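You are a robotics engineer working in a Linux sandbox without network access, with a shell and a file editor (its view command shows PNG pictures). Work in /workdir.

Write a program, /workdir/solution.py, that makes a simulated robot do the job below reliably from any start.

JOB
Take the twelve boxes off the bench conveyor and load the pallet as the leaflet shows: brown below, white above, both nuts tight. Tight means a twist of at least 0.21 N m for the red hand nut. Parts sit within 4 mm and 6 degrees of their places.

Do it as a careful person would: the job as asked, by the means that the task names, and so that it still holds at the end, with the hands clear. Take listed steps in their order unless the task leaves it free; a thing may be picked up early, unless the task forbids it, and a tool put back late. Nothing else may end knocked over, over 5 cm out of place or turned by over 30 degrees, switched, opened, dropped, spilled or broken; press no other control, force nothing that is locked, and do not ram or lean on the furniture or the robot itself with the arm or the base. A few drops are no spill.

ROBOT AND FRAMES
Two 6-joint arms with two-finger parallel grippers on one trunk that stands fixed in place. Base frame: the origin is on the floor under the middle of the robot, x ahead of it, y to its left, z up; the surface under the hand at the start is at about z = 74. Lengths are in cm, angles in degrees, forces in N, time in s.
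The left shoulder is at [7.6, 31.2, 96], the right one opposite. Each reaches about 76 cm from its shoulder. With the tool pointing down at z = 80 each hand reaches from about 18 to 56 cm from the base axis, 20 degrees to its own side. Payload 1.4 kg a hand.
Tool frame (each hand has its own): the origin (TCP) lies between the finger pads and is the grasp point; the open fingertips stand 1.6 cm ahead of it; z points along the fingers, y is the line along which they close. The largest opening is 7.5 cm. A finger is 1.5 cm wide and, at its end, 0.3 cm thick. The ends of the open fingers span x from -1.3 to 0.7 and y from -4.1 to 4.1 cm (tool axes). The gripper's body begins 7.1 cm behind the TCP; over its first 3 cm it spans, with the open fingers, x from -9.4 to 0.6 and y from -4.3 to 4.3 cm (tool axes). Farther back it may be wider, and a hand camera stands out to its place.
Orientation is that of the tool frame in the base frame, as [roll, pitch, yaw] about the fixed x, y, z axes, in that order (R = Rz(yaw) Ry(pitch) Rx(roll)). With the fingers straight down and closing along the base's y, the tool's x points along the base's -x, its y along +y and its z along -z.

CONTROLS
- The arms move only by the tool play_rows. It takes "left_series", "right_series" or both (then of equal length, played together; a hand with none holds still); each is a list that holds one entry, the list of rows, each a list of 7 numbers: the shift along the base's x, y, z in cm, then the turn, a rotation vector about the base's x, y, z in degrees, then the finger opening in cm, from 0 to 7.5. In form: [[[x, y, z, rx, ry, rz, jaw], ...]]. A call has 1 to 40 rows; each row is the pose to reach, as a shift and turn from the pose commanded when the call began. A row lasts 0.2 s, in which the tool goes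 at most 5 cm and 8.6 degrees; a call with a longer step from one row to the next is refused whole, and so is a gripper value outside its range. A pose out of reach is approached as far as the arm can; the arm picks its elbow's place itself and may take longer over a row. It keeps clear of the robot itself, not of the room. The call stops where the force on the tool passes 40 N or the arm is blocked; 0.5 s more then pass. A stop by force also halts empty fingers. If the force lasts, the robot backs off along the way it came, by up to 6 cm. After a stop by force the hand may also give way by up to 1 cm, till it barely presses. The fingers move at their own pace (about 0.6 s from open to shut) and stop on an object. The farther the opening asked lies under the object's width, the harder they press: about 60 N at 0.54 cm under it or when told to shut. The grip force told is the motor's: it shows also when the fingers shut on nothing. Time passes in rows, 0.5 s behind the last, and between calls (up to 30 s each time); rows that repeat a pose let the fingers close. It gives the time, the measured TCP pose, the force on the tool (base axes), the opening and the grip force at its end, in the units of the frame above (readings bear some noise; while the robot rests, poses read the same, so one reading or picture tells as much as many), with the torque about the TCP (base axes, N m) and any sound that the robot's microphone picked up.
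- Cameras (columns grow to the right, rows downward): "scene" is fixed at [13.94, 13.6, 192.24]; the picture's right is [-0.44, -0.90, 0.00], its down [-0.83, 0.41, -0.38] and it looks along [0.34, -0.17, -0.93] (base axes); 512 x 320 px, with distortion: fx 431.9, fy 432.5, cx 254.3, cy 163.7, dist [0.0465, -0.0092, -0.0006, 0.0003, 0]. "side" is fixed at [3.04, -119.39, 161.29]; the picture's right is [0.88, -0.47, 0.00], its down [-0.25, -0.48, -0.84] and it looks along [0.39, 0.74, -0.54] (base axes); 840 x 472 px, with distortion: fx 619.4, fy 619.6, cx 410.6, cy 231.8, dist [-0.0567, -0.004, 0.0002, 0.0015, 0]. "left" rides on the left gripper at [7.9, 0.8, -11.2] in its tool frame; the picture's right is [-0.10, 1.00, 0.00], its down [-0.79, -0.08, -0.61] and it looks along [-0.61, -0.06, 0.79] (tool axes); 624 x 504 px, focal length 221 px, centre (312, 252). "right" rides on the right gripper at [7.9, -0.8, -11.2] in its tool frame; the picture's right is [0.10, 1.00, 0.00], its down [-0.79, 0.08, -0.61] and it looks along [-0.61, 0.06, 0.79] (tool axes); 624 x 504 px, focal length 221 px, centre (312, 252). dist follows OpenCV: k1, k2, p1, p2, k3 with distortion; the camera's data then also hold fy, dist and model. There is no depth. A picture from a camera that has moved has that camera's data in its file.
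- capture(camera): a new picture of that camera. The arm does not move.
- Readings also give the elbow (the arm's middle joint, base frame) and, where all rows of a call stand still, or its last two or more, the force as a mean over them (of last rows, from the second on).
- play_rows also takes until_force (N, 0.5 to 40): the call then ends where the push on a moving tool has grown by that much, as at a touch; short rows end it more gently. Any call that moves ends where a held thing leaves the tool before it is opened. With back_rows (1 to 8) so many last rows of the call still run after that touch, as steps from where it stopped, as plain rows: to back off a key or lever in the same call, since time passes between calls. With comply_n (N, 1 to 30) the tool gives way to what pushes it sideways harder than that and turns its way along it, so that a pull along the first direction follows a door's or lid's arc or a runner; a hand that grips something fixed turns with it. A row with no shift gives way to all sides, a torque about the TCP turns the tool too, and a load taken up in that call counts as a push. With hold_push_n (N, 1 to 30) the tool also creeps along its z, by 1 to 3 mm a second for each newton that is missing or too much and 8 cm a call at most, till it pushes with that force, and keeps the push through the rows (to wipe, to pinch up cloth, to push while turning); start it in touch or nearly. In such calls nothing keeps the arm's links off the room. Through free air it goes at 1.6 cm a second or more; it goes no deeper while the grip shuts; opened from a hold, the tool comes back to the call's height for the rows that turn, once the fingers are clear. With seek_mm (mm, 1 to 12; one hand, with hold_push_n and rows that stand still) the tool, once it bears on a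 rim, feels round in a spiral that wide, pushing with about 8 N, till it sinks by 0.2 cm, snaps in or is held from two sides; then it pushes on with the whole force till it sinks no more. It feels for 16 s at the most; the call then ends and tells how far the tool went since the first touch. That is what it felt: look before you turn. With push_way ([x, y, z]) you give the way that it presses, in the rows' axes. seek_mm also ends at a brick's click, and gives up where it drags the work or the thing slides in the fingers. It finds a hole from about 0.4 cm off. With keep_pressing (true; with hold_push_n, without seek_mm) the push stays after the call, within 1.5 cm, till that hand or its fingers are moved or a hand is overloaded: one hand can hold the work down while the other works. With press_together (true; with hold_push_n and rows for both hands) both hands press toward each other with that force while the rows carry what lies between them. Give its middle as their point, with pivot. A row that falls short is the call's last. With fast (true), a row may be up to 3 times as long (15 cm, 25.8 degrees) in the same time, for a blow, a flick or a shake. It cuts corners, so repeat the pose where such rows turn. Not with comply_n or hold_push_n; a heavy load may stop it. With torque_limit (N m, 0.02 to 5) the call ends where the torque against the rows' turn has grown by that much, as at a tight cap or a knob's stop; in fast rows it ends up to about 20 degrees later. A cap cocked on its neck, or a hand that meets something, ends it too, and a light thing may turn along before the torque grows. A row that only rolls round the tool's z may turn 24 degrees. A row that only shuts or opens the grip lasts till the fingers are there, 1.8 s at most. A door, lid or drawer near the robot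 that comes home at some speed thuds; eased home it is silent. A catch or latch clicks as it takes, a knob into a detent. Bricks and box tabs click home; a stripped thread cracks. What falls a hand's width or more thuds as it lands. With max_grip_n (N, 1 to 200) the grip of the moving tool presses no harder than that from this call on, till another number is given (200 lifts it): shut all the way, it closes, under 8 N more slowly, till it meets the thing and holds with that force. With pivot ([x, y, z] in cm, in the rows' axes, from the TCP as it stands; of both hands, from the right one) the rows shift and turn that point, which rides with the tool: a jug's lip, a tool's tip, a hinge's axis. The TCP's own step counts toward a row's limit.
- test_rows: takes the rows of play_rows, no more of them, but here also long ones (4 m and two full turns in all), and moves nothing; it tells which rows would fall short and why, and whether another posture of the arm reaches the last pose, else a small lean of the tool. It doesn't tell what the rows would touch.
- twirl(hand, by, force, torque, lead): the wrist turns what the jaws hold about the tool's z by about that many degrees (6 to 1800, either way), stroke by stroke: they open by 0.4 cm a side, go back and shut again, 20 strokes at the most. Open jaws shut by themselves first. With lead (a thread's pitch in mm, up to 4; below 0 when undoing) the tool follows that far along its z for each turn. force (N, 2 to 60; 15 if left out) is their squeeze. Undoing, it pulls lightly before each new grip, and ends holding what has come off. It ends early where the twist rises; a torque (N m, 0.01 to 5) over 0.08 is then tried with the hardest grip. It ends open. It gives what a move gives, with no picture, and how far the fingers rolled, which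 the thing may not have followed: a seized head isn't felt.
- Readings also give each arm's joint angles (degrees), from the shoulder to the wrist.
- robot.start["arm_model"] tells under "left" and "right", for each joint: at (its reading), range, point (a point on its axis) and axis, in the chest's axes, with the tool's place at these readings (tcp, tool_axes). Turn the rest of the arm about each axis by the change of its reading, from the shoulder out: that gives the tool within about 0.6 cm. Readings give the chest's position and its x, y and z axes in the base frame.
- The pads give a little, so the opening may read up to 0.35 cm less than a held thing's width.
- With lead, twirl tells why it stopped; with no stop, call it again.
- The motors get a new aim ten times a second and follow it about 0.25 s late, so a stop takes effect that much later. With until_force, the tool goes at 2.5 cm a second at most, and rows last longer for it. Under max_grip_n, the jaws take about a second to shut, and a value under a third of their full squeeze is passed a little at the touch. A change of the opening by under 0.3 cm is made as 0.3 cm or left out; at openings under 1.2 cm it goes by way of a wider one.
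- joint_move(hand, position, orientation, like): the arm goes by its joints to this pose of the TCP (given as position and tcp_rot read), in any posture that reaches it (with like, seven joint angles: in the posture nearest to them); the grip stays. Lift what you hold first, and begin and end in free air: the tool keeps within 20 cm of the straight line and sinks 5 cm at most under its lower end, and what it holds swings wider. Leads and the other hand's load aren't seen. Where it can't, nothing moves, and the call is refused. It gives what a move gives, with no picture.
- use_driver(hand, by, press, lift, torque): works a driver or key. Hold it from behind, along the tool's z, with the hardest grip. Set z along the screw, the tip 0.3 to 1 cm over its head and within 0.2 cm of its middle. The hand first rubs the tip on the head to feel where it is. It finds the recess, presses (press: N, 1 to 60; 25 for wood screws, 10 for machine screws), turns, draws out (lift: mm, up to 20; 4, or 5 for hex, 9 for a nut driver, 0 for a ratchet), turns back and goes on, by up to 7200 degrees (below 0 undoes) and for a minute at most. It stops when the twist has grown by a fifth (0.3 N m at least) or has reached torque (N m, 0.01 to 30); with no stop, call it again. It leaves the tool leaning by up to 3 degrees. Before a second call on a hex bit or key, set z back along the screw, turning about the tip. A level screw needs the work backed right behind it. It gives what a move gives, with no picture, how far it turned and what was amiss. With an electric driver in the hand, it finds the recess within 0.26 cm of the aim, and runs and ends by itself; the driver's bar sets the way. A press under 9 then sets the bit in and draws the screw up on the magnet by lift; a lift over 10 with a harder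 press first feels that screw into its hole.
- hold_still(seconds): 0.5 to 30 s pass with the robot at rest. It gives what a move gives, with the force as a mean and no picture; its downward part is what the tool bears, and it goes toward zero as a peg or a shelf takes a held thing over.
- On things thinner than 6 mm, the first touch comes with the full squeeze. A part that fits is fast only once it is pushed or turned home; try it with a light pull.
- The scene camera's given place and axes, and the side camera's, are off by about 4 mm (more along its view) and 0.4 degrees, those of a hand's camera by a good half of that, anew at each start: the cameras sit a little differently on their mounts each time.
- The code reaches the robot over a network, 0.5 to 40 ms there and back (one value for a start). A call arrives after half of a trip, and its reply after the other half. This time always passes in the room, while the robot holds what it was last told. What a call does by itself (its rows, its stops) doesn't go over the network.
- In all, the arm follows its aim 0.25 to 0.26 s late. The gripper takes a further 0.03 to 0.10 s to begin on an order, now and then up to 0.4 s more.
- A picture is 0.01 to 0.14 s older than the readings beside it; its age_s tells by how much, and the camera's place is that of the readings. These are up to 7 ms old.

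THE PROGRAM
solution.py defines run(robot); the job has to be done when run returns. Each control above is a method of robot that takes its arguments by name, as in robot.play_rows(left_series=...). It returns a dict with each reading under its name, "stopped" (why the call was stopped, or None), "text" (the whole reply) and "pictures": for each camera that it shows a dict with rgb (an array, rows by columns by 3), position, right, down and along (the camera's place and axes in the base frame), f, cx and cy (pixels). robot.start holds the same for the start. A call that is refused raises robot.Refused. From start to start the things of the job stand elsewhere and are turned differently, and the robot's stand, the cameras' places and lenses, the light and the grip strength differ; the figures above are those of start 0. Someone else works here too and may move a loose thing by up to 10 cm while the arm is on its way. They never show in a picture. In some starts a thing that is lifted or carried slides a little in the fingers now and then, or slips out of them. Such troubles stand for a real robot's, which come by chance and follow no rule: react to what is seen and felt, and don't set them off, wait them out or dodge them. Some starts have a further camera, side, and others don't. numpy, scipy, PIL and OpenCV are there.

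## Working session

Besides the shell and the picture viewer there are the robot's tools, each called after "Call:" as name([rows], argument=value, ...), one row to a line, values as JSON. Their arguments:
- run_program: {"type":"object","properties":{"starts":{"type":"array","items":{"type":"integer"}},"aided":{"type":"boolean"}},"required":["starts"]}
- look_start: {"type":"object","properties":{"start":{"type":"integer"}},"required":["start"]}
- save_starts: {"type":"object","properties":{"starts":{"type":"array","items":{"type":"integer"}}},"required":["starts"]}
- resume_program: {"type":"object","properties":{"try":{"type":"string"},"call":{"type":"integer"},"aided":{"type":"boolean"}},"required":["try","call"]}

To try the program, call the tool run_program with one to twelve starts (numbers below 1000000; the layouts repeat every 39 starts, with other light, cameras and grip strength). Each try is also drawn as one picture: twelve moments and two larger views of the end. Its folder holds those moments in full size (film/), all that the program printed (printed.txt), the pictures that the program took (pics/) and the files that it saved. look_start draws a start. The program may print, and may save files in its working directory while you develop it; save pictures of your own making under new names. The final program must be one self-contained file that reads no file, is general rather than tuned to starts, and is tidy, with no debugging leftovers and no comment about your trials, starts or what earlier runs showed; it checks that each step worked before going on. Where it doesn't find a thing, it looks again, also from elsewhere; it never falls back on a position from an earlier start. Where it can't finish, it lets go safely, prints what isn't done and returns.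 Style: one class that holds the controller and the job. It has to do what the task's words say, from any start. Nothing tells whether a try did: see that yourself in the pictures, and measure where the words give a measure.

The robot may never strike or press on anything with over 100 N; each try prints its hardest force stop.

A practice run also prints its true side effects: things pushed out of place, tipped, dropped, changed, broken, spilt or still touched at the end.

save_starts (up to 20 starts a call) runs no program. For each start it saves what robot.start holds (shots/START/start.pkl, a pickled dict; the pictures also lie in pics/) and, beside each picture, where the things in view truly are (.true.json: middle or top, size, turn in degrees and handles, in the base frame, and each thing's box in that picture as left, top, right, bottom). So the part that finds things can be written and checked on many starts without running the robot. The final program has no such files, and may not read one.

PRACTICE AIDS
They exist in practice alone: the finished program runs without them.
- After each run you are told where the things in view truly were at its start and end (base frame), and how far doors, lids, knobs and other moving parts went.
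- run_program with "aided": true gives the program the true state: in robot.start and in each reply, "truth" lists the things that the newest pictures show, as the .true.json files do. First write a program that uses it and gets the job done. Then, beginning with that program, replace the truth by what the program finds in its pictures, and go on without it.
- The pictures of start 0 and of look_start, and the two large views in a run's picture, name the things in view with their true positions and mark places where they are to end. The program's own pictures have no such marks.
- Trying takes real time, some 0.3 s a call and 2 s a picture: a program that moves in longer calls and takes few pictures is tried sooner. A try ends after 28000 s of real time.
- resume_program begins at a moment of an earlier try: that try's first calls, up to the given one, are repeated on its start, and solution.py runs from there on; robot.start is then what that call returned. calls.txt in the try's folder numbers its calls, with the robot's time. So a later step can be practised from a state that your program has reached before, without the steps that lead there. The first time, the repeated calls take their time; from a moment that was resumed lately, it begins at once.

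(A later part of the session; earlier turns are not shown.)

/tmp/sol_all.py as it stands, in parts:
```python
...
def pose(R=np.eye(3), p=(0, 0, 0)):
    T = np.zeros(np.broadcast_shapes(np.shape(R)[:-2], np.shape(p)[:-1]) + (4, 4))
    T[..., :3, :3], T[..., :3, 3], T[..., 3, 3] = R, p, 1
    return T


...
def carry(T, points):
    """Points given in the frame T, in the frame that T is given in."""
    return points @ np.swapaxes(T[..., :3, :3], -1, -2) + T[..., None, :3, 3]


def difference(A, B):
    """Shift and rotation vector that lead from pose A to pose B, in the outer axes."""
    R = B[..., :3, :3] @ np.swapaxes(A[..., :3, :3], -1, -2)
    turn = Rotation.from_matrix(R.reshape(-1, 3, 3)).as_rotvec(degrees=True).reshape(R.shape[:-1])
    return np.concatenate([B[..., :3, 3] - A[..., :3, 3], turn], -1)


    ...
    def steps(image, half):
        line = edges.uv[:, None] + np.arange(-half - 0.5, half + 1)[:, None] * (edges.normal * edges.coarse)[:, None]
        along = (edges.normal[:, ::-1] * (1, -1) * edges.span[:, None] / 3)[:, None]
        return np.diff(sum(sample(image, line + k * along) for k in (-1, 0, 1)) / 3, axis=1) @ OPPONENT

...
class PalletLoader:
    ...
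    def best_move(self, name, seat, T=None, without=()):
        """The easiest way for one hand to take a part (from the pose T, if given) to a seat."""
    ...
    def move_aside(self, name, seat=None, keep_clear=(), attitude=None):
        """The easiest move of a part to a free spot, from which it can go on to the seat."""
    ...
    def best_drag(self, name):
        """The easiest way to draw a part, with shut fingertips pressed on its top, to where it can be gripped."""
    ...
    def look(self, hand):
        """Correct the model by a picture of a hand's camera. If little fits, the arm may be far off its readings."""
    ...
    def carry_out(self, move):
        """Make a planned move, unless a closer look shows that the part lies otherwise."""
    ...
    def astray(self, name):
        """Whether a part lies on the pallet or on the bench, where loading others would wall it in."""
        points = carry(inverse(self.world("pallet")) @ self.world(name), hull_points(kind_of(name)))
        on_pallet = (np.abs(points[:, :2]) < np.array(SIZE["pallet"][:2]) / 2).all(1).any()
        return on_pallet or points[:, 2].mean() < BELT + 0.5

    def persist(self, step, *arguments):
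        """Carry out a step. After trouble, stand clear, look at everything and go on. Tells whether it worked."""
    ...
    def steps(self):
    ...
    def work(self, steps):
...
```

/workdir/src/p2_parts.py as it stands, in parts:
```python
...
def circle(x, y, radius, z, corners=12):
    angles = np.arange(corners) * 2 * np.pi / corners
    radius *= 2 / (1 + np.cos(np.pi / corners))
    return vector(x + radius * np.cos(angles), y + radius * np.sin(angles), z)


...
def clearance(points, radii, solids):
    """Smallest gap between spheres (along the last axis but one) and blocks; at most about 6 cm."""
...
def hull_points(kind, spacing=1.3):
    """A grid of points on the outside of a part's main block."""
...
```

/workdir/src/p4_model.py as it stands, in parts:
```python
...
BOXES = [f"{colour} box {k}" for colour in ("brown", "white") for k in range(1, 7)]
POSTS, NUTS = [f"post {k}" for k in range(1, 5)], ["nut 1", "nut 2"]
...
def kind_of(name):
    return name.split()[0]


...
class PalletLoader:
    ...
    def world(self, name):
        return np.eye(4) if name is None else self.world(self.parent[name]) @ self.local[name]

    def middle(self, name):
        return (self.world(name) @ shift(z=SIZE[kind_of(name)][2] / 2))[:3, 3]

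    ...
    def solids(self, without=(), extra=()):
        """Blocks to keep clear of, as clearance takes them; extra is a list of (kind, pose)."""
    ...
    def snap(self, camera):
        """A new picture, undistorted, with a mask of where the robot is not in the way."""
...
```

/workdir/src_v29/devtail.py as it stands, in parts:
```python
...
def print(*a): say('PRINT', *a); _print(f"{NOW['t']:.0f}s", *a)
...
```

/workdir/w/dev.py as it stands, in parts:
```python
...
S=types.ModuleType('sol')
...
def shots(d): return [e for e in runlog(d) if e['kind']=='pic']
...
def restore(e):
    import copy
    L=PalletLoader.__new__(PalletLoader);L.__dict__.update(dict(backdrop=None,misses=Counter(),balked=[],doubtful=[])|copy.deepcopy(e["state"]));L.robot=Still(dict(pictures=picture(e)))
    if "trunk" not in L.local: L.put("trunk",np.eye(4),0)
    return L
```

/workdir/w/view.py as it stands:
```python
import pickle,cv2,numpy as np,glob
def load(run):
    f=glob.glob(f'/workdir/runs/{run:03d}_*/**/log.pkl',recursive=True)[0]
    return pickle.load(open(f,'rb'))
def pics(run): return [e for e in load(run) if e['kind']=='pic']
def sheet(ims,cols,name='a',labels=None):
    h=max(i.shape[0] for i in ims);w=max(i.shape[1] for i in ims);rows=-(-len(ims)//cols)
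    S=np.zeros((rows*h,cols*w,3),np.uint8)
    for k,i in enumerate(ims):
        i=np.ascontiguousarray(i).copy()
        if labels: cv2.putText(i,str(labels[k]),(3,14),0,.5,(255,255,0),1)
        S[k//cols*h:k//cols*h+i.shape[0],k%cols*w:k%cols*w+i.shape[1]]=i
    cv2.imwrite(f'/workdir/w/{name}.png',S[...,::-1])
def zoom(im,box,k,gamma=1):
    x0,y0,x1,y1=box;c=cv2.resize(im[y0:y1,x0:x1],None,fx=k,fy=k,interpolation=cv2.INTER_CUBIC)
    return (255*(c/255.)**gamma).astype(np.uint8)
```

```bash
cd /workdir/w; cat > t74.py <<'E'
from dev import *
S.say=lambda *a:0
np.set_printoptions(precision=1,suppress=True,linewidth=200)
for d,n in (('027_start21',324),('027_start27',285)):
    e=[e for e in shots(d) if e['n']<=n][-1];L=restore(e);L.look(e['cam']) if e['cam']!='scene' else 0
    for name in [b for b in BOXES if b in L.parts and L.parent[b] is None and L.astray(b)]:
        T=L.world(name);kind=kind_of(name)
        print(d,name,L.middle(name),T[:3,0],T[:3,2],'pallet',L.middle('pallet'),L.world('pallet')[:3,0],'leaflet',L.world('leaflet')[:3,3],'conv',L.world('conveyor')[:3,3])
        ways = np.vstack([circle(0, 0, length, 0) for length in (3, 7,12)])
        gaps = clearance(carry(pose(p=np.linspace(0, ways, 5) + (0, 0, 0.8)) @ T, hull_points(kind)), 0, L.solids([name]))
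        ok=(gaps.min(0) > gaps[0].clip(max=0.2) - 0.2)
        for w,o,g in zip(ways,ok,gaps.min(0)):
            print(w,o,round(g,1),L.best_move(name,None,pose(p=w)@T).cost if o else '')
E
OMP_NUM_THREADS=1 python t74.py
```

```text
027_start21 brown box 1 [68.1 -5.2 75.8] [ 1.  -0.1  0. ] [-0.1 -1.  -0.1] pallet [ 51.6 -18.6  75.2] [-0.1 -1.   0. ] leaflet [ 73.9 -31.9  73.8] conv [54.4 11.9 73.6]
[3.1 0.  0. ] True 0.3 inf
[2.6 1.5 0. ] False -1.2 
[1.5 2.6 0. ] False -2.2 
[0.  3.1 0. ] False -2.4 
[-1.5  2.6  0. ] False -2.2 
[-2.6  1.5  0. ] False -1.2 
[-3.1  0.   0. ] False -0.5 
[-2.6 -1.5  0. ] False -0.1 
[-1.5 -2.6  0. ] True 0.3 inf
[-0.  -3.1  0. ] True 0.3 inf
[ 1.5 -2.6  0. ] True 0.2 inf
[ 2.6 -1.5  0. ] True 0.3 inf
[7.1 0.  0. ] True 0.3 inf
[6.2 3.6 0. ] False -2.3 
[3.6 6.2 0. ] False -2.5 
[0.  7.1 0. ] False -2.5 
[-3.6  6.2  0. ] False -2.5 
[-6.2  3.6  0. ] False -2.4 
[-7.1  0.   0. ] False -0.6 
[-6.2 -3.6  0. ] False -1.3 
[-3.6 -6.2  0. ] False -0.7 
[-0.  -7.1  0. ] True 0.3 inf
[ 3.6 -6.2  0. ] False -1.6 
[ 6.2 -3.6  0. ] False -1.1 
[12.2  0.   0. ] True 0.3 inf
[10.6  6.1  0. ] False -2.5 
[ 6.1 10.6  0. ] False -2.5 
[ 0.  12.2  0. ] False -2.5 
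[-6.1 10.6  0. ] False -2.5 
[-10.6   6.1   0. ] False -2.5 
[-12.2   0.    0. ] False -0.8 
[-10.6  -6.1   0. ] False -1.8 
[ -6.1 -10.6   0. ] False -1.5 
[ -0.  -12.2   0. ] True 0.3 inf
[  6.1 -10.6   0. ] False -2.7 
[10.6 -6.1  0. ] False -3.7 
027_start21 white box 1 [47.5 30.7 76.3] [-1.   0.1 -0. ] [-0.  0.  1.] pallet [ 51.6 -18.6  75.2] [-0.1 -1.   0. ] leaflet [ 73.9 -31.9  73.8] conv [54.4 11.9 73.6]
[3.1 0.  0. ] True 0.7 0.647236112810452
[2.6 1.5 0. ] True 0.7 0.5571093693724407
[1.5 2.6 0. ] True 0.7 0.5294523400743751
[0.  3.1 0. ] True 0.7 0.5006743811409963
[-1.5  2.6  0. ] True 0.7 0.46727760508654254
[-2.6  1.5  0. ] True 0.7 0.43678010188355765
[-3.1  0.   0. ] True 0.7 0.631143429169825
[-2.6 -1.5  0. ] True 0.6 2.9557320885475233
[-1.5 -2.6  0. ] True 0.2 12.0519003040123
[-0.  -3.1  0. ] False -0.3 
[ 1.5 -2.6  0. ] True 0.1 12.147853840863686
[ 2.6 -1.5  0. ] True 0.7 2.9273579430296977
[7.1 0.  0. ] True 0.7 0.9216202362339894
[6.2 3.6 0. ] True 0.7 0.8163830252190217
[3.6 6.2 0. ] True 0.7 0.6118953099004725
[0.  7.1 0. ] True 0.7 0.5117479184431644
[-3.6  6.2  0. ] True 0.7 0.4267588818375373
[-6.2  3.6  0. ] True 0.6 0.38120688059319474
[-7.1  0.   0. ] True 0.6 0.655909125622379
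[-6.2 -3.6  0. ] False -0.7 
[-3.6 -6.2  0. ] False -2.1 
[-0.  -7.1  0. ] False -2.2 
[ 3.6 -6.2  0. ] False -2.2 
[ 6.2 -3.6  0. ] False -0.8 
[12.2  0.   0. ] True 0.7 1.4963435091575779
[10.6  6.1  0. ] True 0.7 1.3918464509170696
[ 6.1 10.6  0. ] True 0.7 0.8945116606037523
[ 0.  12.2  0. ] True 0.7 0.5394077713979867
[-6.1 10.6  0. ] True 0.7 0.4007571616695676
[-10.6   6.1   0. ] True 0.6 0.34724835030018575
[-12.2   0.    0. ] True 0.6 1.0764934429777766
[-10.6  -6.1   0. ] False -2.0 
[ -6.1 -10.6   0. ] False -2.1 
[ -0.  -12.2   0. ] False -2.2 
[  6.1 -10.6   0. ] False -2.2 
[10.6 -6.1  0. ] False -2.3 
027_start27 brown box 1 [54.1 -2.7 75.7] [-0.2  1.   0. ] [-1.  -0.2  0. ] pallet [ 44.  -10.2  75. ] [ 0.3 -1.  -0. ] leaflet [ 58.  -22.3  73.9] conv [38.2 21.3 74.3]
[3.1 0.  0. ] False -1.4 
[2.6 1.5 0. ] False -1.0 
[1.5 2.6 0. ] False -0.5 
[0.  3.1 0. ] True 0.3 inf
[-1.5  2.6  0. ] False -0.5 
[-2.6  1.5  0. ] False -1.0 
[-3.1  0.   0. ] False -1.6 
[-2.6 -1.5  0. ] False -1.5 
[-1.5 -2.6  0. ] False -1.1 
[-0.  -3.1  0. ] False -0.6 
[ 1.5 -2.6  0. ] False -0.5 
[ 2.6 -1.5  0. ] False -1.0 
[7.1 0.  0. ] False -3.3 
[6.2 3.6 0. ] False -2.3 
[3.6 6.2 0. ] False -1.1 
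[0.  7.1 0. ] False -2.1 
[-3.6  6.2  0. ] False -1.2 
[-6.2  3.6  0. ] False -1.5 
[-7.1  0.   0. ] False -1.8 
[-6.2 -3.6  0. ] False -1.8 
[-3.6 -6.2  0. ] False -1.8 
[-0.  -7.1  0. ] False -0.9 
[ 3.6 -6.2  0. ] False -1.8 
[ 6.2 -3.6  0. ] False -2.9 
[12.2  0.   0. ] False -4.1 
[10.6  6.1  0. ] False -2.6 
[ 6.1 10.6  0. ] False -2.1 
[ 0.  12.2  0. ] False -2.2 
[-6.1 10.6  0. ] False -2.1 
[-10.6   6.1   0. ] False -1.8 
[-12.2   0.    0. ] False -1.8 
[-10.6  -6.1   0. ] False -1.8 
[ -6.1 -10.6   0. ] False -1.8 
[ -0.  -12.2   0. ] False -1.7 
[  6.1 -10.6   0. ] False -3.0 
[10.6 -6.1  0. ] False -4.2 
```

```bash
cd /workdir/src; ./build.sh x2.py; cat build.sh; cat ../w/dev.py | head -60; cd ../w; (OMP_NUM_THREADS=1 timeout 1500 python dry.py 1 4 5 6 8 9 20 22 24 27 28 31 32 36 3 10 12 15 17 18 > /tmp/a.txt 2>&1 &) ; (OMP_NUM_THREADS=1 timeout 1500 python dry.py 21 23 25 29 30 33 34 35 37 19 26 38 0 2 7 11 13 14 16 > /tmp/b.txt 2>&1 &) ; sleep 5; cp ../solution_v32.py /tmp/solution_v32.py; cat ../src/devtail.py ../src/x2.py ../src/x5.py ../src/drop.py
```

```text
2021 ../solution.py
#!/bin/sh
# build.sh [experiment.py]: dev build; build.sh final: clean build
cd /workdir/src
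if [ "$1" = final ]; then cat p[0-9]*.py | grep -v '# DEV$' > ../solution.py; else cat p[0-9]*.py devtail.py ${1:-x_all.py} > ../solution.py; fi
python -c "import ast;ast.parse(open('/workdir/solution.py').read())" && wc -l ../solution.py
import sys,glob,pickle,time,json,types
import numpy as np,cv2
np.set_printoptions(precision=2,suppress=True,linewidth=200)
from view import sheet,zoom,pics,load
S=types.ModuleType('sol')
_src=''.join(open(f).read() for f in sorted(glob.glob('/workdir/src/p[0-9]*.py')));open('/tmp/sol_all.py','w').write(_src)
exec(compile(_src,'/tmp/sol_all.py','exec'),S.__dict__)
globals().update({k:v for k,v in S.__dict__.items() if not k.startswith('__')})
class Still:
    class Refused(Exception): pass
    def __init__(s,start): s.start=start;s.pics=start.get('pictures')
    def capture(s,camera): return dict(pictures=s.pics)
def truth(s): return list({(t['name'],tuple(t['centre'])):t for f in glob.glob(f'/workdir/shots/{s}/pics/000_*.true.json') for t in json.load(open(f))['things']}.values())
def overlay(view,k=1.5,gamma=.7):
    im=(255*(cv2.resize(view.rgb,None,fx=k,fy=k,interpolation=cv2.INTER_CUBIC).clip(0,255)/255)**gamma).astype(np.uint8)
    m=cv2.resize(view.clear.astype(np.uint8),None,fx=k,fy=k);im[cv2.morphologyEx(m,cv2.MORPH_GRADIENT,np.ones((2,2)))>0]=(0,0,255)
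    for n,(c,a,col,uv,w) in getattr(view,'fit',{}).items():
        for p,x in zip(uv,w): cv2.circle(im,tuple(np.rint((p*k+(k-1)/2)*16).astype(int).tolist()),12,(0,255,0) if x>.4 else (255,0,255),-1,cv2.LINE_AA,4)
    return im
def fits(v): return ' '.join(f"{n.replace(' box ','').replace(' ','')}:{c}/{a:.2f}/{col:.2f}".replace('0.','.') for n,(c,a,col,_,_) in getattr(v,'fit',{}).items())
def runlog(d):
    f=open(glob.glob(f'/workdir/runs/{d}/log.pkl')[0],'rb');out=[];back=None
    while 1:
        try: e=pickle.load(f)
        except (EOFError,pickle.UnpicklingError): return out
        if isinstance(e,list): return e
        if 'state' in e: back=e['state'].setdefault('backdrop',back)
        out.append(e)
def shots(d): return [e for e in runlog(d) if e['kind']=='pic']
def picture(e): return {e['cam']:dict(e['pic'],rgb=cv2.imdecode(e['pic']['rgb'],1))}
def restore(e):
    import copy
    L=PalletLoader.__new__(PalletLoader);L.__dict__.update(dict(backdrop=None,misses=Counter(),balked=[],doubtful=[])|copy.deepcopy(e["state"]));L.robot=Still(dict(pictures=picture(e)))
    if "trunk" not in L.local: L.put("trunk",np.eye(4),0)
    return L


import pickle as _pk, time as _time, copy as _copy, traceback as _tb
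np.set_printoptions(precision=2, suppress=True, linewidth=200)
import resource as _rs
class _Log:
    f = None
    def append(s, e):
        s.f = s.f or open('log.pkl', 'wb'); _pk.dump(e, s.f); s.f.flush()
class _Txt:
    f = None
    def append(s, e):
        s.f = s.f or open('log.txt', 'w'); s.f.write(e + '\n'); s.f.flush()
LOG, TXT, NOW = _Log(), _Txt(), dict(t=0, n=0, reply=None, back=None, rss=0)
def say(*a): TXT.append(f"{NOW['t']:.0f} #{NOW['n']} " + ' '.join(str(np.round(x, 2)) if isinstance(x, (float, np.ndarray)) else str(x) for x in a))
_print = print
def print(*a): say('PRINT', *a); _print(f"{NOW['t']:.0f}s", *a)
class Spy:
    def __init__(s, robot): s.r, s.start, s.Refused = robot, robot.start, robot.Refused; NOW['reply'] = robot.start; NOW['t'] = robot.start.get('time', 0)
    def __getattr__(s, name):
        def call(**kw):
            rss = _rs.getrusage(0).ru_maxrss // 1024
            if rss > NOW['rss'] + 30: NOW['rss'] = rss; say('RSS', rss)
            r = getattr(s.r, name)(**kw); NOW['n'] += 1
            if name == 'capture':
                st = {k: v for k, v in vars(s.owner).items() if k != 'robot'}
                if st['backdrop'] is NOW['back']: del st['backdrop']
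                NOW['back'] = s.owner.backdrop
                p = dict(r['pictures'][kw['camera']]); p['rgb'] = cv2.imencode('.png', p['rgb'][:340])[1]
                LOG.append(dict(kind='pic', cam=kw['camera'], pic=p, state=st, truth=r.get('truth'), t=NOW['t'], n=NOW['n']))
            else:
                NOW['t'], NOW['reply'] = r['time'], r
                LOG.append(dict(kind='move', name=name, kw=kw, reply={k: v for k, v in r.items() if k != 'pictures'}, t=NOW['t'], n=NOW['n']))
                extra = [l for l in r['text'].split('\n') if not l.startswith(('time', 'left_', 'right_', 'chest')) and 'joints allow' not in l and 'stops so far' not in l]
                if extra: say('ROBOT', extra)
            return r
        return call
def dev_run(robot, job):
    spy = Spy(robot); L = spy.owner = PalletLoader(spy); t0 = _time.time()
    try: job(L)
    except Exception as e: print(repr(e), [(f.name, f.lineno) for f in _tb.extract_tb(e.__traceback__)][2:])
    _print('wall', round(_time.time() - t0), 'cpu', round(_time.process_time()), 'MB', _rs.getrusage(0).ru_maxrss // 1024)
def run(robot): dev_run(robot, job)
def job(L):
    L.work(L.steps()); L.snap('scene')
def dropper(L, plan, rows=(5, 13)):
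    "practice only: let go of parts in mid-carry. plan: kind -> (probability, most)"
    rng = np.random.default_rng(int(abs(sum(L.robot.start['left_position'])) * 100)); done = Counter(); spy = L.robot; real = spy.play_rows; seen = set()
    def play_rows(**kw):
        hand = 'left' if 'left_series' in kw else 'right'; name = L.load(hand); S = np.array(kw[hand + '_series'][0])
        if not name or name in seen or norm(S[-1, :3]) < 12: return real(**kw)
        seen.add(name); p, most = plan.get(kind_of(name), (0, 0))
        if done[kind_of(name)] >= most or rng.random() > p: return real(**kw)
        done[kind_of(name)] += 1; r = min(len(S), int(rng.integers(*rows))); S = S[:r]; S[-2:, 6] = min(7.5, L.opening[hand] + 1.5)
        reply = real(**{hand + '_series': [S.tolist()]}); say('DROP', name, r, reply[hand + '_position'])
        at = pose(Rotation.from_euler('xyz', reply[hand + '_tcp_rot'], degrees=True).as_matrix(), reply[hand + '_position'])
        row = np.r_[difference(moved(L.command[hand], S[-1, :6]), at), 0].tolist()
        return dict(real(**{hand + '_series': [[row] * 6]}), stopped='dropped for practice')
    spy.play_rows = play_rows
def job(L):
    dropper(L, dict(brown=(.5, 2), white=(.5, 2)))
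    L.work(L.steps()[:5] + L.steps()[-1:]); L.snap('scene')
def dropper(L, plan, rows=(5, 13)):
    "practice only: let go of parts in mid-carry. plan: kind -> (probability, most)"
    rng = np.random.default_rng(int(abs(sum(L.robot.start['left_position'])) * 100)); done = Counter(); spy = L.robot; real = spy.play_rows; seen = set()
    def play_rows(**kw):
        hand = 'left' if 'left_series' in kw else 'right'; name = L.load(hand); S = np.array(kw[hand + '_series'][0])
        if not name or name in seen or norm(S[-1, :3]) < 12: return real(**kw)
        seen.add(name); p, most = plan.get(kind_of(name), (0, 0))
        if done[kind_of(name)] >= most or rng.random() > p: return real(**kw)
        done[kind_of(name)] += 1; r = min(len(S), int(rng.integers(*rows))); S = S[:r]; S[-2:, 6] = min(7.5, L.opening[hand] + 1.5)
        reply = real(**{hand + '_series': [S.tolist()]}); say('DROP', name, r, reply[hand + '_position'])
        at = pose(Rotation.from_euler('xyz', reply[hand + '_tcp_rot'], degrees=True).as_matrix(), reply[hand + '_position'])
        row = np.r_[difference(moved(L.command[hand], S[-1, :6]), at), 0].tolist()
        return dict(real(**{hand + '_series': [[row] * 6]}), stopped='dropped for practice')
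    spy.play_rows = play_rows
```

```bash
cd /workdir/src; cat p8_pallet.py p8a_nuts.py p1_geometry.py
```

```text
    # ---- shifting the pallet

    def haul(self, holds, costs, width, motion):
        """Slide the pallet. holds are tool poses on it; the fingers pinch a width there, or else push."""
        T, others, options = self.world("pallet"), self.solids(["pallet"]), []
        ends, overshot = (moved(T, share * motion) @ holds for share in (1, 1 + 1.5 / norm(motion[:3]).clip(1)))
        for hand in SIDE:
            cost, opening = self.stances(hand, T @ holds, backed(T @ holds, HOVER), width + 0 * costs, self.solids())
            cost += costs + self.stances(hand, ends, overshot, width + 0 * costs, others)[0]
            options.append((cost.min(), hand, holds[cost.argmin()], opening[cost.argmin()]))
        cost, hand, hold, opening = min(options)
        say('HAUL', hand, motion, 'cost', cost, hold[:3, 3], hold[:3, 2], hold[:3, 1], opening)  # DEV
        if np.isinf(cost):
            raise RuntimeError("no arm can get at the pallet")
        if not self.come_over(hand, "pallet", hold, opening if width else 0):
            return
        T = self.world("pallet")
        self.reach_down(hand, T @ hold)
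        if width:
            self.close_on(hand, "pallet", width, GRIP_FORCE["pallet"])
        self.doubt("pallet", HAULED)
        relief = 0
        for share in np.linspace(0.1, 1.2, 12).clip(0, 1):    # each step makes up for what the joints gave
            before = self.world(hand)
            reply = self.glide(hand, shift(z=relief) @ moved(T, share * motion) @ hold, pace=2)
            if not width:    # a pushing arm sags, and would press the pallet onto the bench
                relief = np.clip(0.15 * reply[hand + "_wrist_force"][2], 0, 0.9)
            self.local["pallet"] = shift(*difference(before, self.world(hand))[:2]) @ self.local["pallet"]
            say('  haul', share, difference(moved(T, share * motion) @ hold, self.world(hand)), reply[hand + '_wrist_force'], self.opening[hand])  # DEV
        self.trim[hand] = np.zeros(6)
        self.let_go(hand, opening)
        self.take_stock()
        say('  hauled', difference(T, self.world("pallet")))  # DEV

    def draw_up_pallet(self):
        """Draw the empty pallet up by a corner socket, if its far side is hard to reach."""
        holds = np.array([shift(*socket, DECK + 0.7) @ spin(z=yaw) @ spin(x=pitch) @ spin(y=tilt) @ FINGERTIPS_DOWN
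                          for socket, yaw, pitch, tilt in product(SOCKETS, (0, 180), range(-36, 37, 4), (-8, 0, 8))])
        motions = np.array([(-x, 0, 0, 0, 0, turn) for x in np.arange(0, 14, 0.5) for turn in (0, -4, 4, -9, 9)])
        for _ in range(6):
            T = self.world("pallet")
            goals = moved(T, motions)
            gaps = clearance(carry(goals, hull_points("pallet")), 0, self.solids(["pallet", "bench"] + NUTS))
            sockets = carry(inverse(self.world("trunk")) @ goals, np.c_[SOCKETS, np.zeros(4)])
            beyond = sockets[..., 0].max(1) - EASY_REACH
            askew = np.interp(np.abs(difference(self.home, goals)[:, 5]), (10, 23, 40), (0, 1, 40))
            cost = beyond.clip(0) + askew + np.abs(motions) @ np.full(6, 0.15) + 1.2 * motions.any(1)
            k = np.where(gaps >= min(gaps[0], 1.5), cost, np.inf).argmin()
            if k == 0:
                return
            lane = [("pallet", shift(0, y) @ P) for P in (T, shift(-3) @ goals[k]) for y in (-2, 2)]
            in_the_way = [name for name in NUTS
                          if clearance(self.world(name)[None, :3, 3], NUT[0] / 2, self.solids(self.parts, lane)) < 0.5]
            if in_the_way:
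                self.carry_out(self.move_aside(in_the_way[0], keep_clear=lane))
            else:
                self.haul(holds, 40 * (1 + holds[:, 2, 2]), 2.6, motions[k])

    def push_back_pallet(self):
        """Push the loaded pallet back to where it stood, low down on its front."""
        spots = [(-9, 0, 1.2)] + [(-8.4, y, 4.2) for y in (-5, -2.4, 2.4, 5)]    # a runner; the boxes, above the rack
        holds = np.array([spin(z=side) @ shift(*spot) @ spin(z=yaw) @ spin(y=-lean) @ spin(z=roll) @ FINGERTIPS_DOWN
                          for side, spot, yaw, lean, roll in
                          product((-90, 90), spots, range(-30, 31, 15), range(30, 61, 5), (-90, -70, 70, 90))])
        tips = (holds @ shift(z=FINGER[0][0]))[:, :3, 3]
        for _ in range(6):
            T = self.world("pallet")
            way = difference(T, self.home)
            distance = norm(way[:2])
            if distance < 3.8 or way[0] < 0.7 * distance:
                return
            # A push off the middle turns it back as well.
            lever = np.cross(tips @ T[:3, :3].T, way[:3])[:, 2] / distance
            costs = 1.5 * np.abs(lever - np.clip(way[5] / 3, -5, 5)) - 12 * holds[:, 2, 2]
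            self.haul(holds, costs, 0, way * (1, 1, 0, 0, 0, 0) * min(distance + 1, 8) / distance)
        raise RuntimeError("the pallet does not slide back")

    # ---- tightening

    def best_stroke(self, name, seat):
        """The easiest way to turn a nut: the hand, and its poses along one stroke in the pallet's frame."""
        strokes, yaws = [], -np.arange(0, 360, 7.5)
        for hand, tilt in product(SIDE, range(-40, 1, 4)):
            holds = seat.local @ spin(z=yaws) @ shift(z=1.45 - tilt / 120) @ spin(y=tilt) @ DOWN @ shift(z=-PINCH)
            tools = self.world("pallet") @ holds
            cost, _ = self.stances(hand, tools, shift(z=1) @ tools, np.full(len(yaws), NUT[0]), self.solids([name]))
            for first, count in product(range(len(yaws)), (6, 12, 18, 24)):
                k = (first + np.arange(count + 1)) % len(yaws)
                strokes.append(Record(cost=cost[k].max() + 120 / count + (tilt / 14) ** 2, hand=hand, holds=holds[k]))
        stroke = cheapest(strokes)
        say('STROKE', name, stroke.hand, stroke.cost, len(stroke.holds), stroke.holds[0, :3, 2])  # DEV
        if np.isinf(stroke.cost):
            raise RuntimeError(f"no arm can turn {name}")
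        return stroke

    def turn_once(self, hand, name, tools, snug):
        """Grip a nut, turn it through the tool poses or till it is tight, and go back. Tells angle and twist."""
        self.close_on(hand, name, NUT[0], FULL_GRIP)
        done = twist = 0
        while done < len(tools) - 1 and twist < TIGHT:
            ahead = tools[done + 1:done + (2 if snug or twist > SNUG else 5)]
            reply = self.glide(hand, *shift(z=-0.2) @ ahead, pace=2, free=False)
            done += len(ahead)
            lag = difference(tools[done], self.world(hand))[5]
            twist = (WRIST_STIFFNESS * lag + reply[hand + "_torque"][2]) / 2
            say('  turn', done, difference(tools[done], self.world(hand)), np.array(reply[hand + "_torque"]), twist, self.opening[hand])  # DEV
        self.glide(hand, self.world(hand), jaw=NUT[0] + 2.2, hold=1, free=False)
        self.glide(hand, *tools[done::-1], pace=2, hold=1)
        return abs(difference(tools[0], tools[1])[5]) * done, twist

    def tighten(self, rod):
        """Run the nut on a rod down and tighten it. It is done when a fresh grip at once meets that twist again."""
        def off_seat(nut):
            return (inverse(self.world("pallet") @ seat.local) @ self.world(nut))[:3, 3]

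        seat = Record(parent="pallet", local=shift(*rod, NUT_LEVEL))
        name = min(NUTS, key=lambda nut: norm(off_seat(nut)))
        stroke = self.best_stroke(name, seat)
        hand, turned, angle, twists = stroke.hand, 0, 0, [0]
        self.come_over(hand, "pallet", stroke.holds[0], NUT[0] + 2.2)
        self.reach_down(hand, self.world("pallet") @ stroke.holds[0])
        while min(twists[-2:]) < TIGHT or angle > 50:
            if turned > 9 * 360:
                raise RuntimeError(f"{name} does not get tight")
            angle, twist = self.turn_once(hand, name, self.world("pallet") @ stroke.holds, twists[-1] > SNUG)
            turned += angle
            twists.append(twist)
            self.doubt(name, (0.02, 0.02, angle / 1500, 0.5, 0.5, 0))
            if turned % 360 < angle or twist >= TIGHT:
                self.confirm(self.look(hand), "pallet")
                say('  height', turned, off_seat(name))  # DEV
        self.glide(hand, backed(self.world(hand), HOVER), hold=1)
        if off_seat(name)[2] > 0.7 * THREAD_RUN:
            raise RuntimeError(f"{name} sticks above the lid")
        print(f"{name} holds a twist of {twists[-1]:.2f} N m")
"""Load the coupon pallet: brown boxes, layer plate, white boxes, corner posts, lid and hand nuts.

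The program keeps a 3-D model of the bench. Every picture is compared with a drawing of that model,
and a Kalman filter corrects the poses of the parts together with the errors of arms and cameras.
Grips and paths are planned in the model; each step is checked by sight and by where the hand rests.

Lengths are in cm, angles in degrees. A pose is a 4 x 4 matrix; most helpers take stacks of them.
"""
from collections import Counter
from contextlib import suppress
from itertools import product
from types import SimpleNamespace as Record

import cv2
import numpy as np
from numpy.linalg import norm, solve
from scipy.sparse.csgraph import dijkstra
from scipy.spatial.transform import Rotation

# ------------------------------------------------------------------------------------------ poses


def vector(x, y, z):
    return np.stack(np.broadcast_arrays(x, y, z), -1).astype(float)


def pose(R=np.eye(3), p=(0, 0, 0)):
    T = np.zeros(np.broadcast_shapes(np.shape(R)[:-2], np.shape(p)[:-1]) + (4, 4))
    T[..., :3, :3], T[..., :3, 3], T[..., 3, 3] = R, p, 1
    return T


def shift(x=0, y=0, z=0):
    return pose(p=vector(x, y, z))


def spin(x=0, y=0, z=0):
    v = vector(x, y, z)
    return pose(Rotation.from_rotvec(v.reshape(-1, 3), degrees=True).as_matrix().reshape(*v.shape, 3))


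def inverse(T):
    R = np.swapaxes(T[..., :3, :3], -1, -2)
    return pose(R, -(R @ T[..., :3, 3:])[..., 0])


def carry(T, points):
    """Points given in the frame T, in the frame that T is given in."""
    return points @ np.swapaxes(T[..., :3, :3], -1, -2) + T[..., None, :3, 3]


def difference(A, B):
    """Shift and rotation vector that lead from pose A to pose B, in the outer axes."""
    R = B[..., :3, :3] @ np.swapaxes(A[..., :3, :3], -1, -2)
    turn = Rotation.from_matrix(R.reshape(-1, 3, 3)).as_rotvec(degrees=True).reshape(R.shape[:-1])
    return np.concatenate([B[..., :3, 3] - A[..., :3, 3], turn], -1)


def moved(T, step):
    """The pose T after a shift and turn such as difference gives."""
    turn = spin(step[..., 3], step[..., 4], step[..., 5])
    return pose((turn @ T)[..., :3, :3], T[..., :3, 3] + step[..., :3])


def nearest(poses, T):
    """Of several poses, the one that is turned most like T."""
    return poses[norm(difference(poses, T)[:, 3:], axis=1).argmin()]


def twist_basis(T):
    """Matrix from a small motion of the frame T, in its own axes, to that motion about the origin."""
    R = T[:3, :3]
    return np.block([[R, np.radians(np.cross(T[:3, 3], R.T).T)], [0 * R, R]])


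def heading(v):
    return np.degrees(np.arctan2(v[..., 1], v[..., 0]))


def levelled(T):
    """The pose T, turned so that its most upright axis is plumb."""
    k = np.abs(T[2, :3]).argmax()
    axis = np.cross(T[:3, k] * np.sign(T[2, k]), (0, 0, 1))
    return moved(T, np.r_[0, 0, 0, np.degrees(axis) / np.sinc(np.arcsin(norm(axis)) / np.pi)])


# ------------------------------------------------------------------------------------------- arms

SIDE = {"left": 1, "right": -1}
OTHER = {"left": "right", "right": "left"}
SHOULDER = {hand: np.array([6, 30 * side, 96.0]) for hand, side in SIDE.items()}
SHOULDER_OUT, UPPER_ARM, FOREARM, WRIST_LINK, FOREARM_BEND = 2.0, 26.4, 25.224, 7.4, np.radians(13.761)
WRIST_TO_TCP = np.array([4.4, 0, 16.63])
# Joints: swing, shoulder, elbow, wrist pitch, wrist yaw, roll.
JOINT_MIN = np.array([-120, -60, 26, -86, -84, -115.0])
JOINT_MAX = np.array([120, 115, 165, 86, 84, 115.0])
REST = {hand: np.array([92 * side, -15, 100, 75, 0, 0]) for hand, side in SIDE.items()}
FRICTION_LAG = np.array([0.18, 0.38, 0.08, 0.22, 0.2, 0.23])
FULL_OPENING, EMPTY = 7.5, 0.7    # fingers that shut farther than EMPTY hold nothing
CAMERA_PLACE, CAMERA_SLANT = np.array([7.9, 0, -11.2]), 17    # slant: from the fingers to mid-picture
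DOWN = pose(np.diag([-1.0, 1, -1]))


def arm_links(hand, joints):
    """The tool's pose, and the middles of the wrist motors and of stretches of the two long links."""
    swing, shoulder, elbow, pitch, yaw, roll = np.moveaxis(np.radians(joints), -1, 0)[..., None]
    out = np.concatenate([np.cos(swing), np.sin(swing), 0 * swing], -1)
    across = np.cross((0, 0, 1), out)
    upper, fore, link = (np.sin(a) * out + np.cos(a) * (0, 0, 1) for a in
                         (shoulder, shoulder + elbow - FOREARM_BEND, shoulder + elbow + pitch))
    at_elbow = SHOULDER[hand] + SHOULDER_OUT * out + UPPER_ARM * upper
    at_wrist = at_elbow + FOREARM * fore + WRIST_LINK * link
    z, top = np.cos(yaw) * link + np.sin(yaw) * across, np.cross(link, across)
    x = np.sin(roll) * np.cross(top, z) - np.cos(roll) * top
    R = np.stack([x, np.cross(z, x), z], -1)
    middles = [at_wrist + 5.4 * top] + [at_elbow + k * FOREARM * fore for k in (1, 0.8, 0.6, 0.4, 0.2)]
    middles += [at_elbow - k * UPPER_ARM * upper for k in (0, 0.25, 0.5)]
    return pose(R, at_wrist + R @ WRIST_TO_TCP), np.stack(middles, -2)


def forward(hand, joints):
    return arm_links(hand, joints)[0]


def backward(hand, T):
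    """Joint angles for the tool pose T; NaN where it is out of reach."""
    wrist = T[..., :3, 3] - T[..., :3, :3] @ WRIST_TO_TCP - SHOULDER[hand]
    swing = np.arctan2(wrist[..., 1], wrist[..., 0])
    cos, sin = np.cos(swing)[..., None], np.sin(swing)[..., None]
    out, up = cos * T[..., 0, :3] + sin * T[..., 1, :3], T[..., 2, :3]
    across = cos * T[..., 1, :3] - sin * T[..., 0, :3]
    rise = np.arctan2(up[..., 2], out[..., 2])
    top = np.cos(rise)[..., None] * up - np.sin(rise)[..., None] * out
    reach = norm(wrist[..., :2], axis=-1) - SHOULDER_OUT - WRIST_LINK * np.cos(rise)
    height = wrist[..., 2] - WRIST_LINK * np.sin(rise)
    straight = (reach ** 2 + height ** 2 - UPPER_ARM ** 2 - FOREARM ** 2) / (2 * UPPER_ARM * FOREARM)
    bend = np.arccos(np.where(np.abs(straight) < 1, straight, np.nan))
    shoulder = np.arctan2(reach, height) - np.arctan2(FOREARM * np.sin(bend), UPPER_ARM + FOREARM * straight)
    elbow = bend + FOREARM_BEND
    yaw, roll = np.arcsin(across[..., 2].clip(-1, 1)), np.arctan2(top[..., 1], -top[..., 0])
    return np.degrees(np.stack([swing, shoulder, elbow, np.pi / 2 - shoulder - elbow - rise, yaw, roll], -1))


def jacobian(hand, joints):
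    """Shift and turn of the tool, in base axes, per degree of each joint."""
    return difference(forward(hand, joints), forward(hand, joints + 0.01 * np.eye(6))).T / 0.01


def gravity_load(hand, joints):
    """How hard the gripper's weight bears on each joint, as a lever in units of 30 cm."""
    nudged = np.asarray(joints)[..., None, :] + np.vstack([np.zeros(6), np.eye(6)])
    height = forward(hand, nudged)[..., 2, :] @ (-4.4, 0, -13, 1)
    return np.degrees(height[..., 1:] - height[..., :1]) / 30


def strain(joints):
    """Cost of a posture: it grows toward the ends of the joints' ranges and is infinite beyond."""
    room = np.minimum((joints - JOINT_MIN) / (1, 1, 2, 1, 1, 1), JOINT_MAX - joints)
    return np.where(room > 0, 4 / (1 + room.clip(0) / 5) ** 2, np.inf).sum(-1)


# Sections of a finger in the tool frame: z, back edge x, thickness. Its front edge is at x = 0.78.
FINGER = ((1.62, -0.5, 0.26), (0.8, -1.1, 0.4), (0, -1.7, 0.5), (-1, -2.7, 0.62), (-2, -3.7, 0.85),
          (-3, -4.9, 1.15), (-4.2, -7, 1.7), (-5.7, -9.4, 2.3))
FINGERTIPS_DOWN = DOWN @ shift(z=-FINGER[0][0])
# Spheres (x, y, z, radius) that fill the gripper's body, its motor, and the camera on its stick.
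GRIPPER_BODY = np.array(
    [(x, y, -7.4, 1.3) for x in np.linspace(-8, -0.6, 5) for y in (-3.1, -1, 1, 3.1)]
    + [(-4.4, 0, z, 3) for z in (-10, -12.5, -15, -17.3)] + [(-8.2, 0, -9.5, 1.7), (8.5, 0, -12, 1.5)]
    + [(x, 0, -12, 0.45) for x in range(-1, 7)])


def gripper_spheres(hand, opening):
    """Spheres in the tool frame that fill the gripper; those far from the tips get a safety margin."""
    fingers = [(x, side * (opening + t) / 2, min(z, 1.5), t / 2) for z, back, t in FINGER for side in (-1, 1)
               for x in np.linspace(back + t / 2, 0.78 - t / 2, int(1.9 + (0.78 - back - t) / max(t, 0.8)))]
    spheres = np.vstack([fingers, GRIPPER_BODY])
    spheres[:, 1] += 0.1 * SIDE[hand] * spheres[:, 0] * (spheres[:, 2] == -12)
    spheres[:, 3] += np.interp(-spheres[:, 2], (0, 4, 7, 12), (0, 0.2, 0.6, 1.4))
    return spheres
```

```bash
cd /workdir/src; grep -n "DETOUR\b" p4_model.py p3_vision.py | head -3; sleep 560; cat /tmp/a.txt /tmp/b.txt
```

```text
p4_model.py:21:DETOUR = 12    # the cost of an extra move, in the units of strain
1 b5R3 b4R5 b6R10 b2R9 b1L19 b3~L25 b3R3 peR5 w4R2 w5R2 w1R5 w2R6 w3L8 w6R15 p1R14 p2R10 p3R3 p4R2 ldR6 n2R4 n1R5 SR10/135/t12 SR7/180/t0 (31s)
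4 b5R6 b4R7 b3L5 b6R11 b1L5 b2R16 peR5 w5R3 w2R9 w1L5 w6R16 w3L4 w4L11 p1L5 p4R3 p3R6 p2R2 ldR5 n2R3 n1R4 SR9/180/t8 SR7/180/t0 (26s)
5 b4R5 b5R7 b6R14 b2L5 b1~L19 b1R4 b3L9 peR5 w5R5 w3L4 w4R11 w2L5 w1L9 w6L8 p2R13 p1L4 p3R2 p4R6 ldR5 n2R5 n1R6 SR13/135/t24 SR7/180/t0 (37s)
6 b6L4 b5R11 b4L6 b2L8 b3L7 b1L15 pe~R21 peR5 w5L3 w2L18 w1L4 w3L8 w6L4 w4L6 p1L3 p4R2 p2L4 p3R2 ldR5 n2R4 n1R3 SR15/135/t32 SR7/180/t4 (31s)
8 n1~R10 HR-4:2 b4R5 b6L4 b5R7 b2L5 b1~L20 b1R6 b3L10 peR5 w5L8 w3L3 w4L10 w2L5 w1L8 w6L10 p2R13 p1L4 p4R3 p3R4 ldR5 n2R5 n1R5 SR11/135/t16 SR7/180/t0 HR5:13 (56s)
9 b4R4 b5R6 b6R11 b2L6 b1~L18 b1R4 b3L14 peR5 w5R3 w3L4 w4R8 w2L6 w1R9 w6L11 p1R7 p2L7 p3R2 p4R2 ldR5 n1R5 n2R5 SR8/180/t8 SR7/180/t0 (35s)
20 b2L5 b5R4 b4L4 b3L10 b1L6 b6R12 peR23 w5L3 w2R15 w1L4 w3L8 w6L4 w4L7 p1L3 p3R2 p2L5 p4R2 ldR6 n2R4 n1R4 SR11/135/t16 SR7/180/t0 (30s)
22 n1~R11 HR-2:2 b6L8 b5R6 b4L5 b2L17 b1L6 b3~L26 b3R6 peR5 w5L4 w4R15 w2L5 w3L14 w1L4 w6L11 p2L4 p3R13 p1L3 p4R2 ldR5 n1R5 n2R5 SR15/90/t24 SR7/180/t4 (72s)
24 HR-4:2 b4R5 b5R5 b6R11 b2R15 b1L7 b3~L24 b3R4 peR5 w5R3 w4R5 w3L10 w1R11 w2L5 w6R19 p1R15 p2R2 p3R6 p4R2 ldR5 n1R3 n2R4 SR9/180/t8 SR7/180/t0 HR5:11 (34s)
27 b5R4 b6L4 b3L9 b4L5 b1~L21 b1R6 b2L8 peR5 w5R5 w3L2 w6L7 w2L4 w1L6 w4L4 p4R9 p1L4 p3R4 p2L5 ldR5 n1R5 n2R5 SR11/135/t16 SR7/180/t0 (52s)
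28 b4R4 b5R4 b6R10 b2R12 b1L8 b3~L24 b3R5 peR5 w5R2 w4R4 w3L8 w2R11 w1L6 w6R19 p1L7 p2R3 p3R6 p4R2 ldR6 n2R4 n1R6 SR9/180/t8 SR7/180/t0 (32s)
31 HR-3:2 b4R4 b5R3 b6R10 b2R16 b1L9 b3~L22 b3R4 peR5 w5R3 w1R5 w4R8 w2R8 w3L6 w6R18 p1R14 p2R2 p3R6 p4R2 ldR5 n1R5 n2R4 SR9/180/t8 SR7/180/t0 (29s)
32 HR-2:2 b4R4 b6L8 b5R5 b2L5 b1~L19 b1R5 b3L9 peR5 w5R5 w4L4 w2R13 w1L5 w3L10 w6L10 p2R13 p1L4 p3R2 p4R6 ldR5 n1R5 n2R5 SR12/135/t20 SR7/180/t0 (37s)
36 b2R5 b6R5 b5R7 b4R7 b1~L22 b1R7 b3L7 peR5 w5R1 w2R4 w4R8 w3L7 w6R8 w1L6 p1R6 p2R6 p3R2 p4R2 ldR6 n2R5 n1R31 SR7/180/t4 SR7/180/t0 (48s)
21 HR-2:2 b4R13 b5R5 b1R9 b2~L22 b2R5 b6L22 w3~L9 b3~L42 b3R5 peR5 w3~L18 w3R4 w4R5 w5L10 w1R11 w2L6 w6~L42 w6R3 p2R15 p4R14 p1L4 p3R4 ldR12 n1R4 n2R4 SR7/180/t4 SR14/135/t28 (46s)
23 n2~R10 HR-6:2 b4R3 b5R5 b1R7 b2L10 b6R14 w3~L6 b3L18 peR5 w3~L15 w3R2 w4R2 w1R6 w2R8 w5R7 w6L18 p3R9 p1L5 p4R2 p2R2 ldR7 n1R3 n2R5 SR9/180/t8 SR7/180/t0 HR7:14 (56s)
25 HR-4:2 b6L13 b4R6 b5L5 b2L20 b1L6 b3~L27 b3R6 peR8 w5R6 w4R15 w3L6 w2R18 w1L4 w6L14 p1L6 p3R3 p2L4 p4R2 ldR5 n2R5 n1R4 SR15/135/t32 SR7/180/t4 (37s)
29 n2~R15 HR-2:2 b4R9 b5R3 b2L13 b1R19 b6L10 w3~L7 b3~L28 b3R4 peR5 w3L20 w4R5 w5L8 w1R11 w2L5 w6L25 p1L7 p4R5 p2L4 p3R2 ldR5 n1R5 n2R5 SR13/135/t24 SR7/180/t4 (55s)
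30 n1~R13 n2~R11 HR-6:2 b4R6 b5R5 b1R8 b6R11 b2L10 w3~L5 b3~L27 b3R3 peR5 w3~L15 w3R2 w4R2 w1R5 w5R6 w2L7 w6R28 p1L7 p2R10 p4R2 p3R2 ldR6 n1R5 n2R5 SR10/180/t8 SR7/180/t0 HR7:13 (88s)
33 n1~R10 n2~R11 HR-8:2 b4R3 b5R5 b1R8 b2L14 b6R16 b3L20 peR5 w4R3 w5R3 w1R10 w2R7 w3R17 w6L19 p1R9 p2L7 p4R2 p3R2 ldR7 n2R5 n1R5 SR9/180/t8 SR7/180/t0 HR8:13 (57s)
34 n1~R12 n2~R11 HR-8:2 b4R7 b5R4 b1L12 b6R18 b2L6 w3~L5 b3~L28 b3R4 peR5 w3~L15 w3R3 w4R4 w5L8 w1R11 w2L4 w6L23 p1R15 p2R3 p3L4 p4R2 ldR5 n1R5 n2R5 SR11/135/t16 SR7/180/t0 HR8:12 (79s)
35 n2~R20 HR-6:2 b4R5 b5R4 b1R13 b6R15 b2L7 w3~L6 b3~L28 b3R4 peR5 w3~L16 w3R3 w4R3 w1R7 w5R9 w2L6 w6R27 p1R14 p3R13 p2L4 p4R2 ldR6 n1R5 n2R5 SR12/135/t20 SR7/180/t0 HR7:13 (69s)
37 n1~R11 HR-4:2 b4R13 b5R5 b2L6 b1R17 b6L10 b3~L33 b3R4 peR5 w5R6 w4R5 w1L6 w2R14 w3L7 w6L20 p1L4 p4R13 p2L4 p3R2 ldR5 n1R5 n2R5 SR15/90/t24 SR7/180/t4 (48s)
```

```bash
cd /workdir/src; cat > x8.py <<'E'
def job(L):
    L.work(L.steps()[:1])
    def drag(name):
        m = L.best_drag(name); T = L.world(name)
        if np.isinf(m.cost): print('no drag', name); return
        L.carry_out(m)
        print('dragged', name, m.hand, round(m.cost), 'wanted', (m.seat.local[:3, 3] - T[:3, 3]).round(1), 'got', difference(T, L.world(name)).round(1))
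    def aside(name, attitude=None):
        spots = L.free_spots; L.free_spots = lambda *a: (s := spots(*a))[s[:, 2, 3] < 77.5]
        try: L.carry_out(L.move_aside(name, attitude=attitude))
        finally: del L.free_spots
    for name in NUTS: L.persist(drag, name)
    L.persist(drag, 'white box 1')
    L.persist(drag, 'brown box 4')
    L.work(L.steps()[-1:]); L.snap('scene')
E
sed -i "s/st = {k: v for k, v in vars(s.owner).items() if k != 'robot'}/st = {k: v for k, v in vars(s.owner).items() if k != 'robot' and not callable(v)}/" devtail.py
./build.sh x8.py; sleep 200; cat /tmp/a.txt /tmp/b.txt | grep -c . ; grep FAIL /tmp/a.txt /tmp/b.txt; tail -n 6 /tmp/a.txt; tail -n 10 /tmp/b.txt
```

```text
2034 ../solution.py
29
31 HR-3:2 b4R4 b5R3 b6R10 b2R16 b1L9 b3~L22 b3R4 peR5 w5R3 w1R5 w4R8 w2R8 w3L6 w6R18 p1R14 p2R2 p3R6 p4R2 ldR5 n1R5 n2R4 SR9/180/t8 SR7/180/t0 (29s)
32 HR-2:2 b4R4 b6L8 b5R5 b2L5 b1~L19 b1R5 b3L9 peR5 w5R5 w4L4 w2R13 w1L5 w3L10 w6L10 p2R13 p1L4 p3R2 p4R6 ldR5 n1R5 n2R5 SR12/135/t20 SR7/180/t0 (37s)
36 b2R5 b6R5 b5R7 b4R7 b1~L22 b1R7 b3L7 peR5 w5R1 w2R4 w4R8 w3L7 w6R8 w1L6 p1R6 p2R6 p3R2 p4R2 ldR6 n2R5 n1R31 SR7/180/t4 SR7/180/t0 (48s)
3 HR-4:2 HR-2:3 b1L12 b4R8 b5L5 b2L21 w3~L8 w5~L8 b6L23 b3L43 peR6 w3L7 w5R6 w1L5 w4R7 w2L4 w6L31 p1L4 p4R14 p2L4 p3R4 ldR11 n2R6 n1R5 SR7/180/t4 SR17/90/t28 HR8:10 (46s)
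10 n2~R13 HR-6:2 b4R9 b5R3 b2L7 b1R19 b6L18 b3~L33 b3R5 peR5 w5R6 w4R5 w1L7 w2R16 w3L7 w6L25 p1L4 p4R13 p2L4 p3R3 ldR5 n1R5 n2R5 SR12/135/t20 SR7/180/t0 HR6:12 (45s)
12 n1~R12 n2~R10 HR-6:2 b2L6 b4R4 b5L5 b1L11 b6L9 w3~L7 b3~L29 b3R6 peR5 w3L4 w4R9 w5L4 w1L11 w2L3 w6L17 p1L4 p4R13 p2L3 p3R2 ldR5 n1R6 n2R5 SR15/90/t24 SR7/180/t4 HR7:13 (79s)
25 HR-4:2 b6L13 b4R6 b5L5 b2L20 b1L6 b3~L27 b3R6 peR8 w5R6 w4R15 w3L6 w2R18 w1L4 w6L14 p1L6 p3R3 p2L4 p4R2 ldR5 n2R5 n1R4 SR15/135/t32 SR7/180/t4 (37s)
29 n2~R15 HR-2:2 b4R9 b5R3 b2L13 b1R19 b6L10 w3~L7 b3~L28 b3R4 peR5 w3L20 w4R5 w5L8 w1R11 w2L5 w6L25 p1L7 p4R5 p2L4 p3R2 ldR5 n1R5 n2R5 SR13/135/t24 SR7/180/t4 (55s)
30 n1~R13 n2~R11 HR-6:2 b4R6 b5R5 b1R8 b6R11 b2L10 w3~L5 b3~L27 b3R3 peR5 w3~L15 w3R2 w4R2 w1R5 w5R6 w2L7 w6R28 p1L7 p2R10 p4R2 p3R2 ldR6 n1R5 n2R5 SR10/180/t8 SR7/180/t0 HR7:13 (88s)
33 n1~R10 n2~R11 HR-8:2 b4R3 b5R5 b1R8 b2L14 b6R16 b3L20 peR5 w4R3 w5R3 w1R10 w2R7 w3R17 w6L19 p1R9 p2L7 p4R2 p3R2 ldR7 n2R5 n1R5 SR9/180/t8 SR7/180/t0 HR8:13 (57s)
34 n1~R12 n2~R11 HR-8:2 b4R7 b5R4 b1L12 b6R18 b2L6 w3~L5 b3~L28 b3R4 peR5 w3~L15 w3R3 w4R4 w5L8 w1R11 w2L4 w6L23 p1R15 p2R3 p3L4 p4R2 ldR5 n1R5 n2R5 SR11/135/t16 SR7/180/t0 HR8:12 (79s)
35 n2~R20 HR-6:2 b4R5 b5R4 b1R13 b6R15 b2L7 w3~L6 b3~L28 b3R4 peR5 w3~L16 w3R3 w4R3 w1R7 w5R9 w2L6 w6R27 p1R14 p3R13 p2L4 p4R2 ldR6 n1R5 n2R5 SR12/135/t20 SR7/180/t0 HR7:13 (69s)
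37 n1~R11 HR-4:2 b4R13 b5R5 b2L6 b1R17 b6L10 b3~L33 b3R4 peR5 w5R6 w4R5 w1L6 w2R14 w3L7 w6L20 p1L4 p4R13 p2L4 p3R2 ldR5 n1R5 n2R5 SR15/90/t24 SR7/180/t4 (48s)
19 n1~R9 n2~R10 HR-10:2 b4R9 b1R5 b5R10 b2~L23 b2R4 b6L22 w3~L11 b3~L36 b3R5 peR5 w3~L17 w3R4 w4R6 w5L11 w1R11 w2L7 w6~L41 w6R8 p2R14 p3R14 p1L4 p4R4 ldR12 n1R6 n2R5 SR14/135/t28 SR7/180/t4 HR8:11 (78s)
26 n1~R11 n2~R11 HR-10:3 b1L9 b4R12 b5L5 b2L21 b6L17 w3~L8 b3L41 peR6 w1L6 w3R13 w2L5 w4R12 w5L7 w6L24 p1L6 p4R14 p2L4 p3R4 ldR13 n1R7 n2R5 SR19/90/t36 SR8/180/t8 HL8:13 (69s)
38 n1~R11 HR-8:2 b4R12 b5R4 b1R9 b2~L21 b2R4 w3~L11 b3L26 w5~L9 b6R22 peR5 w5L10 w3~L22 w3R9 w4R5 w1R11 w2L6 w6~L36 w6R5 p1L8 p3R14 p2L5 p4R3 ldR13 n2R5 n1R5 SR15/90/t24 SR7/180/t4 HR8:12 (70s)
```

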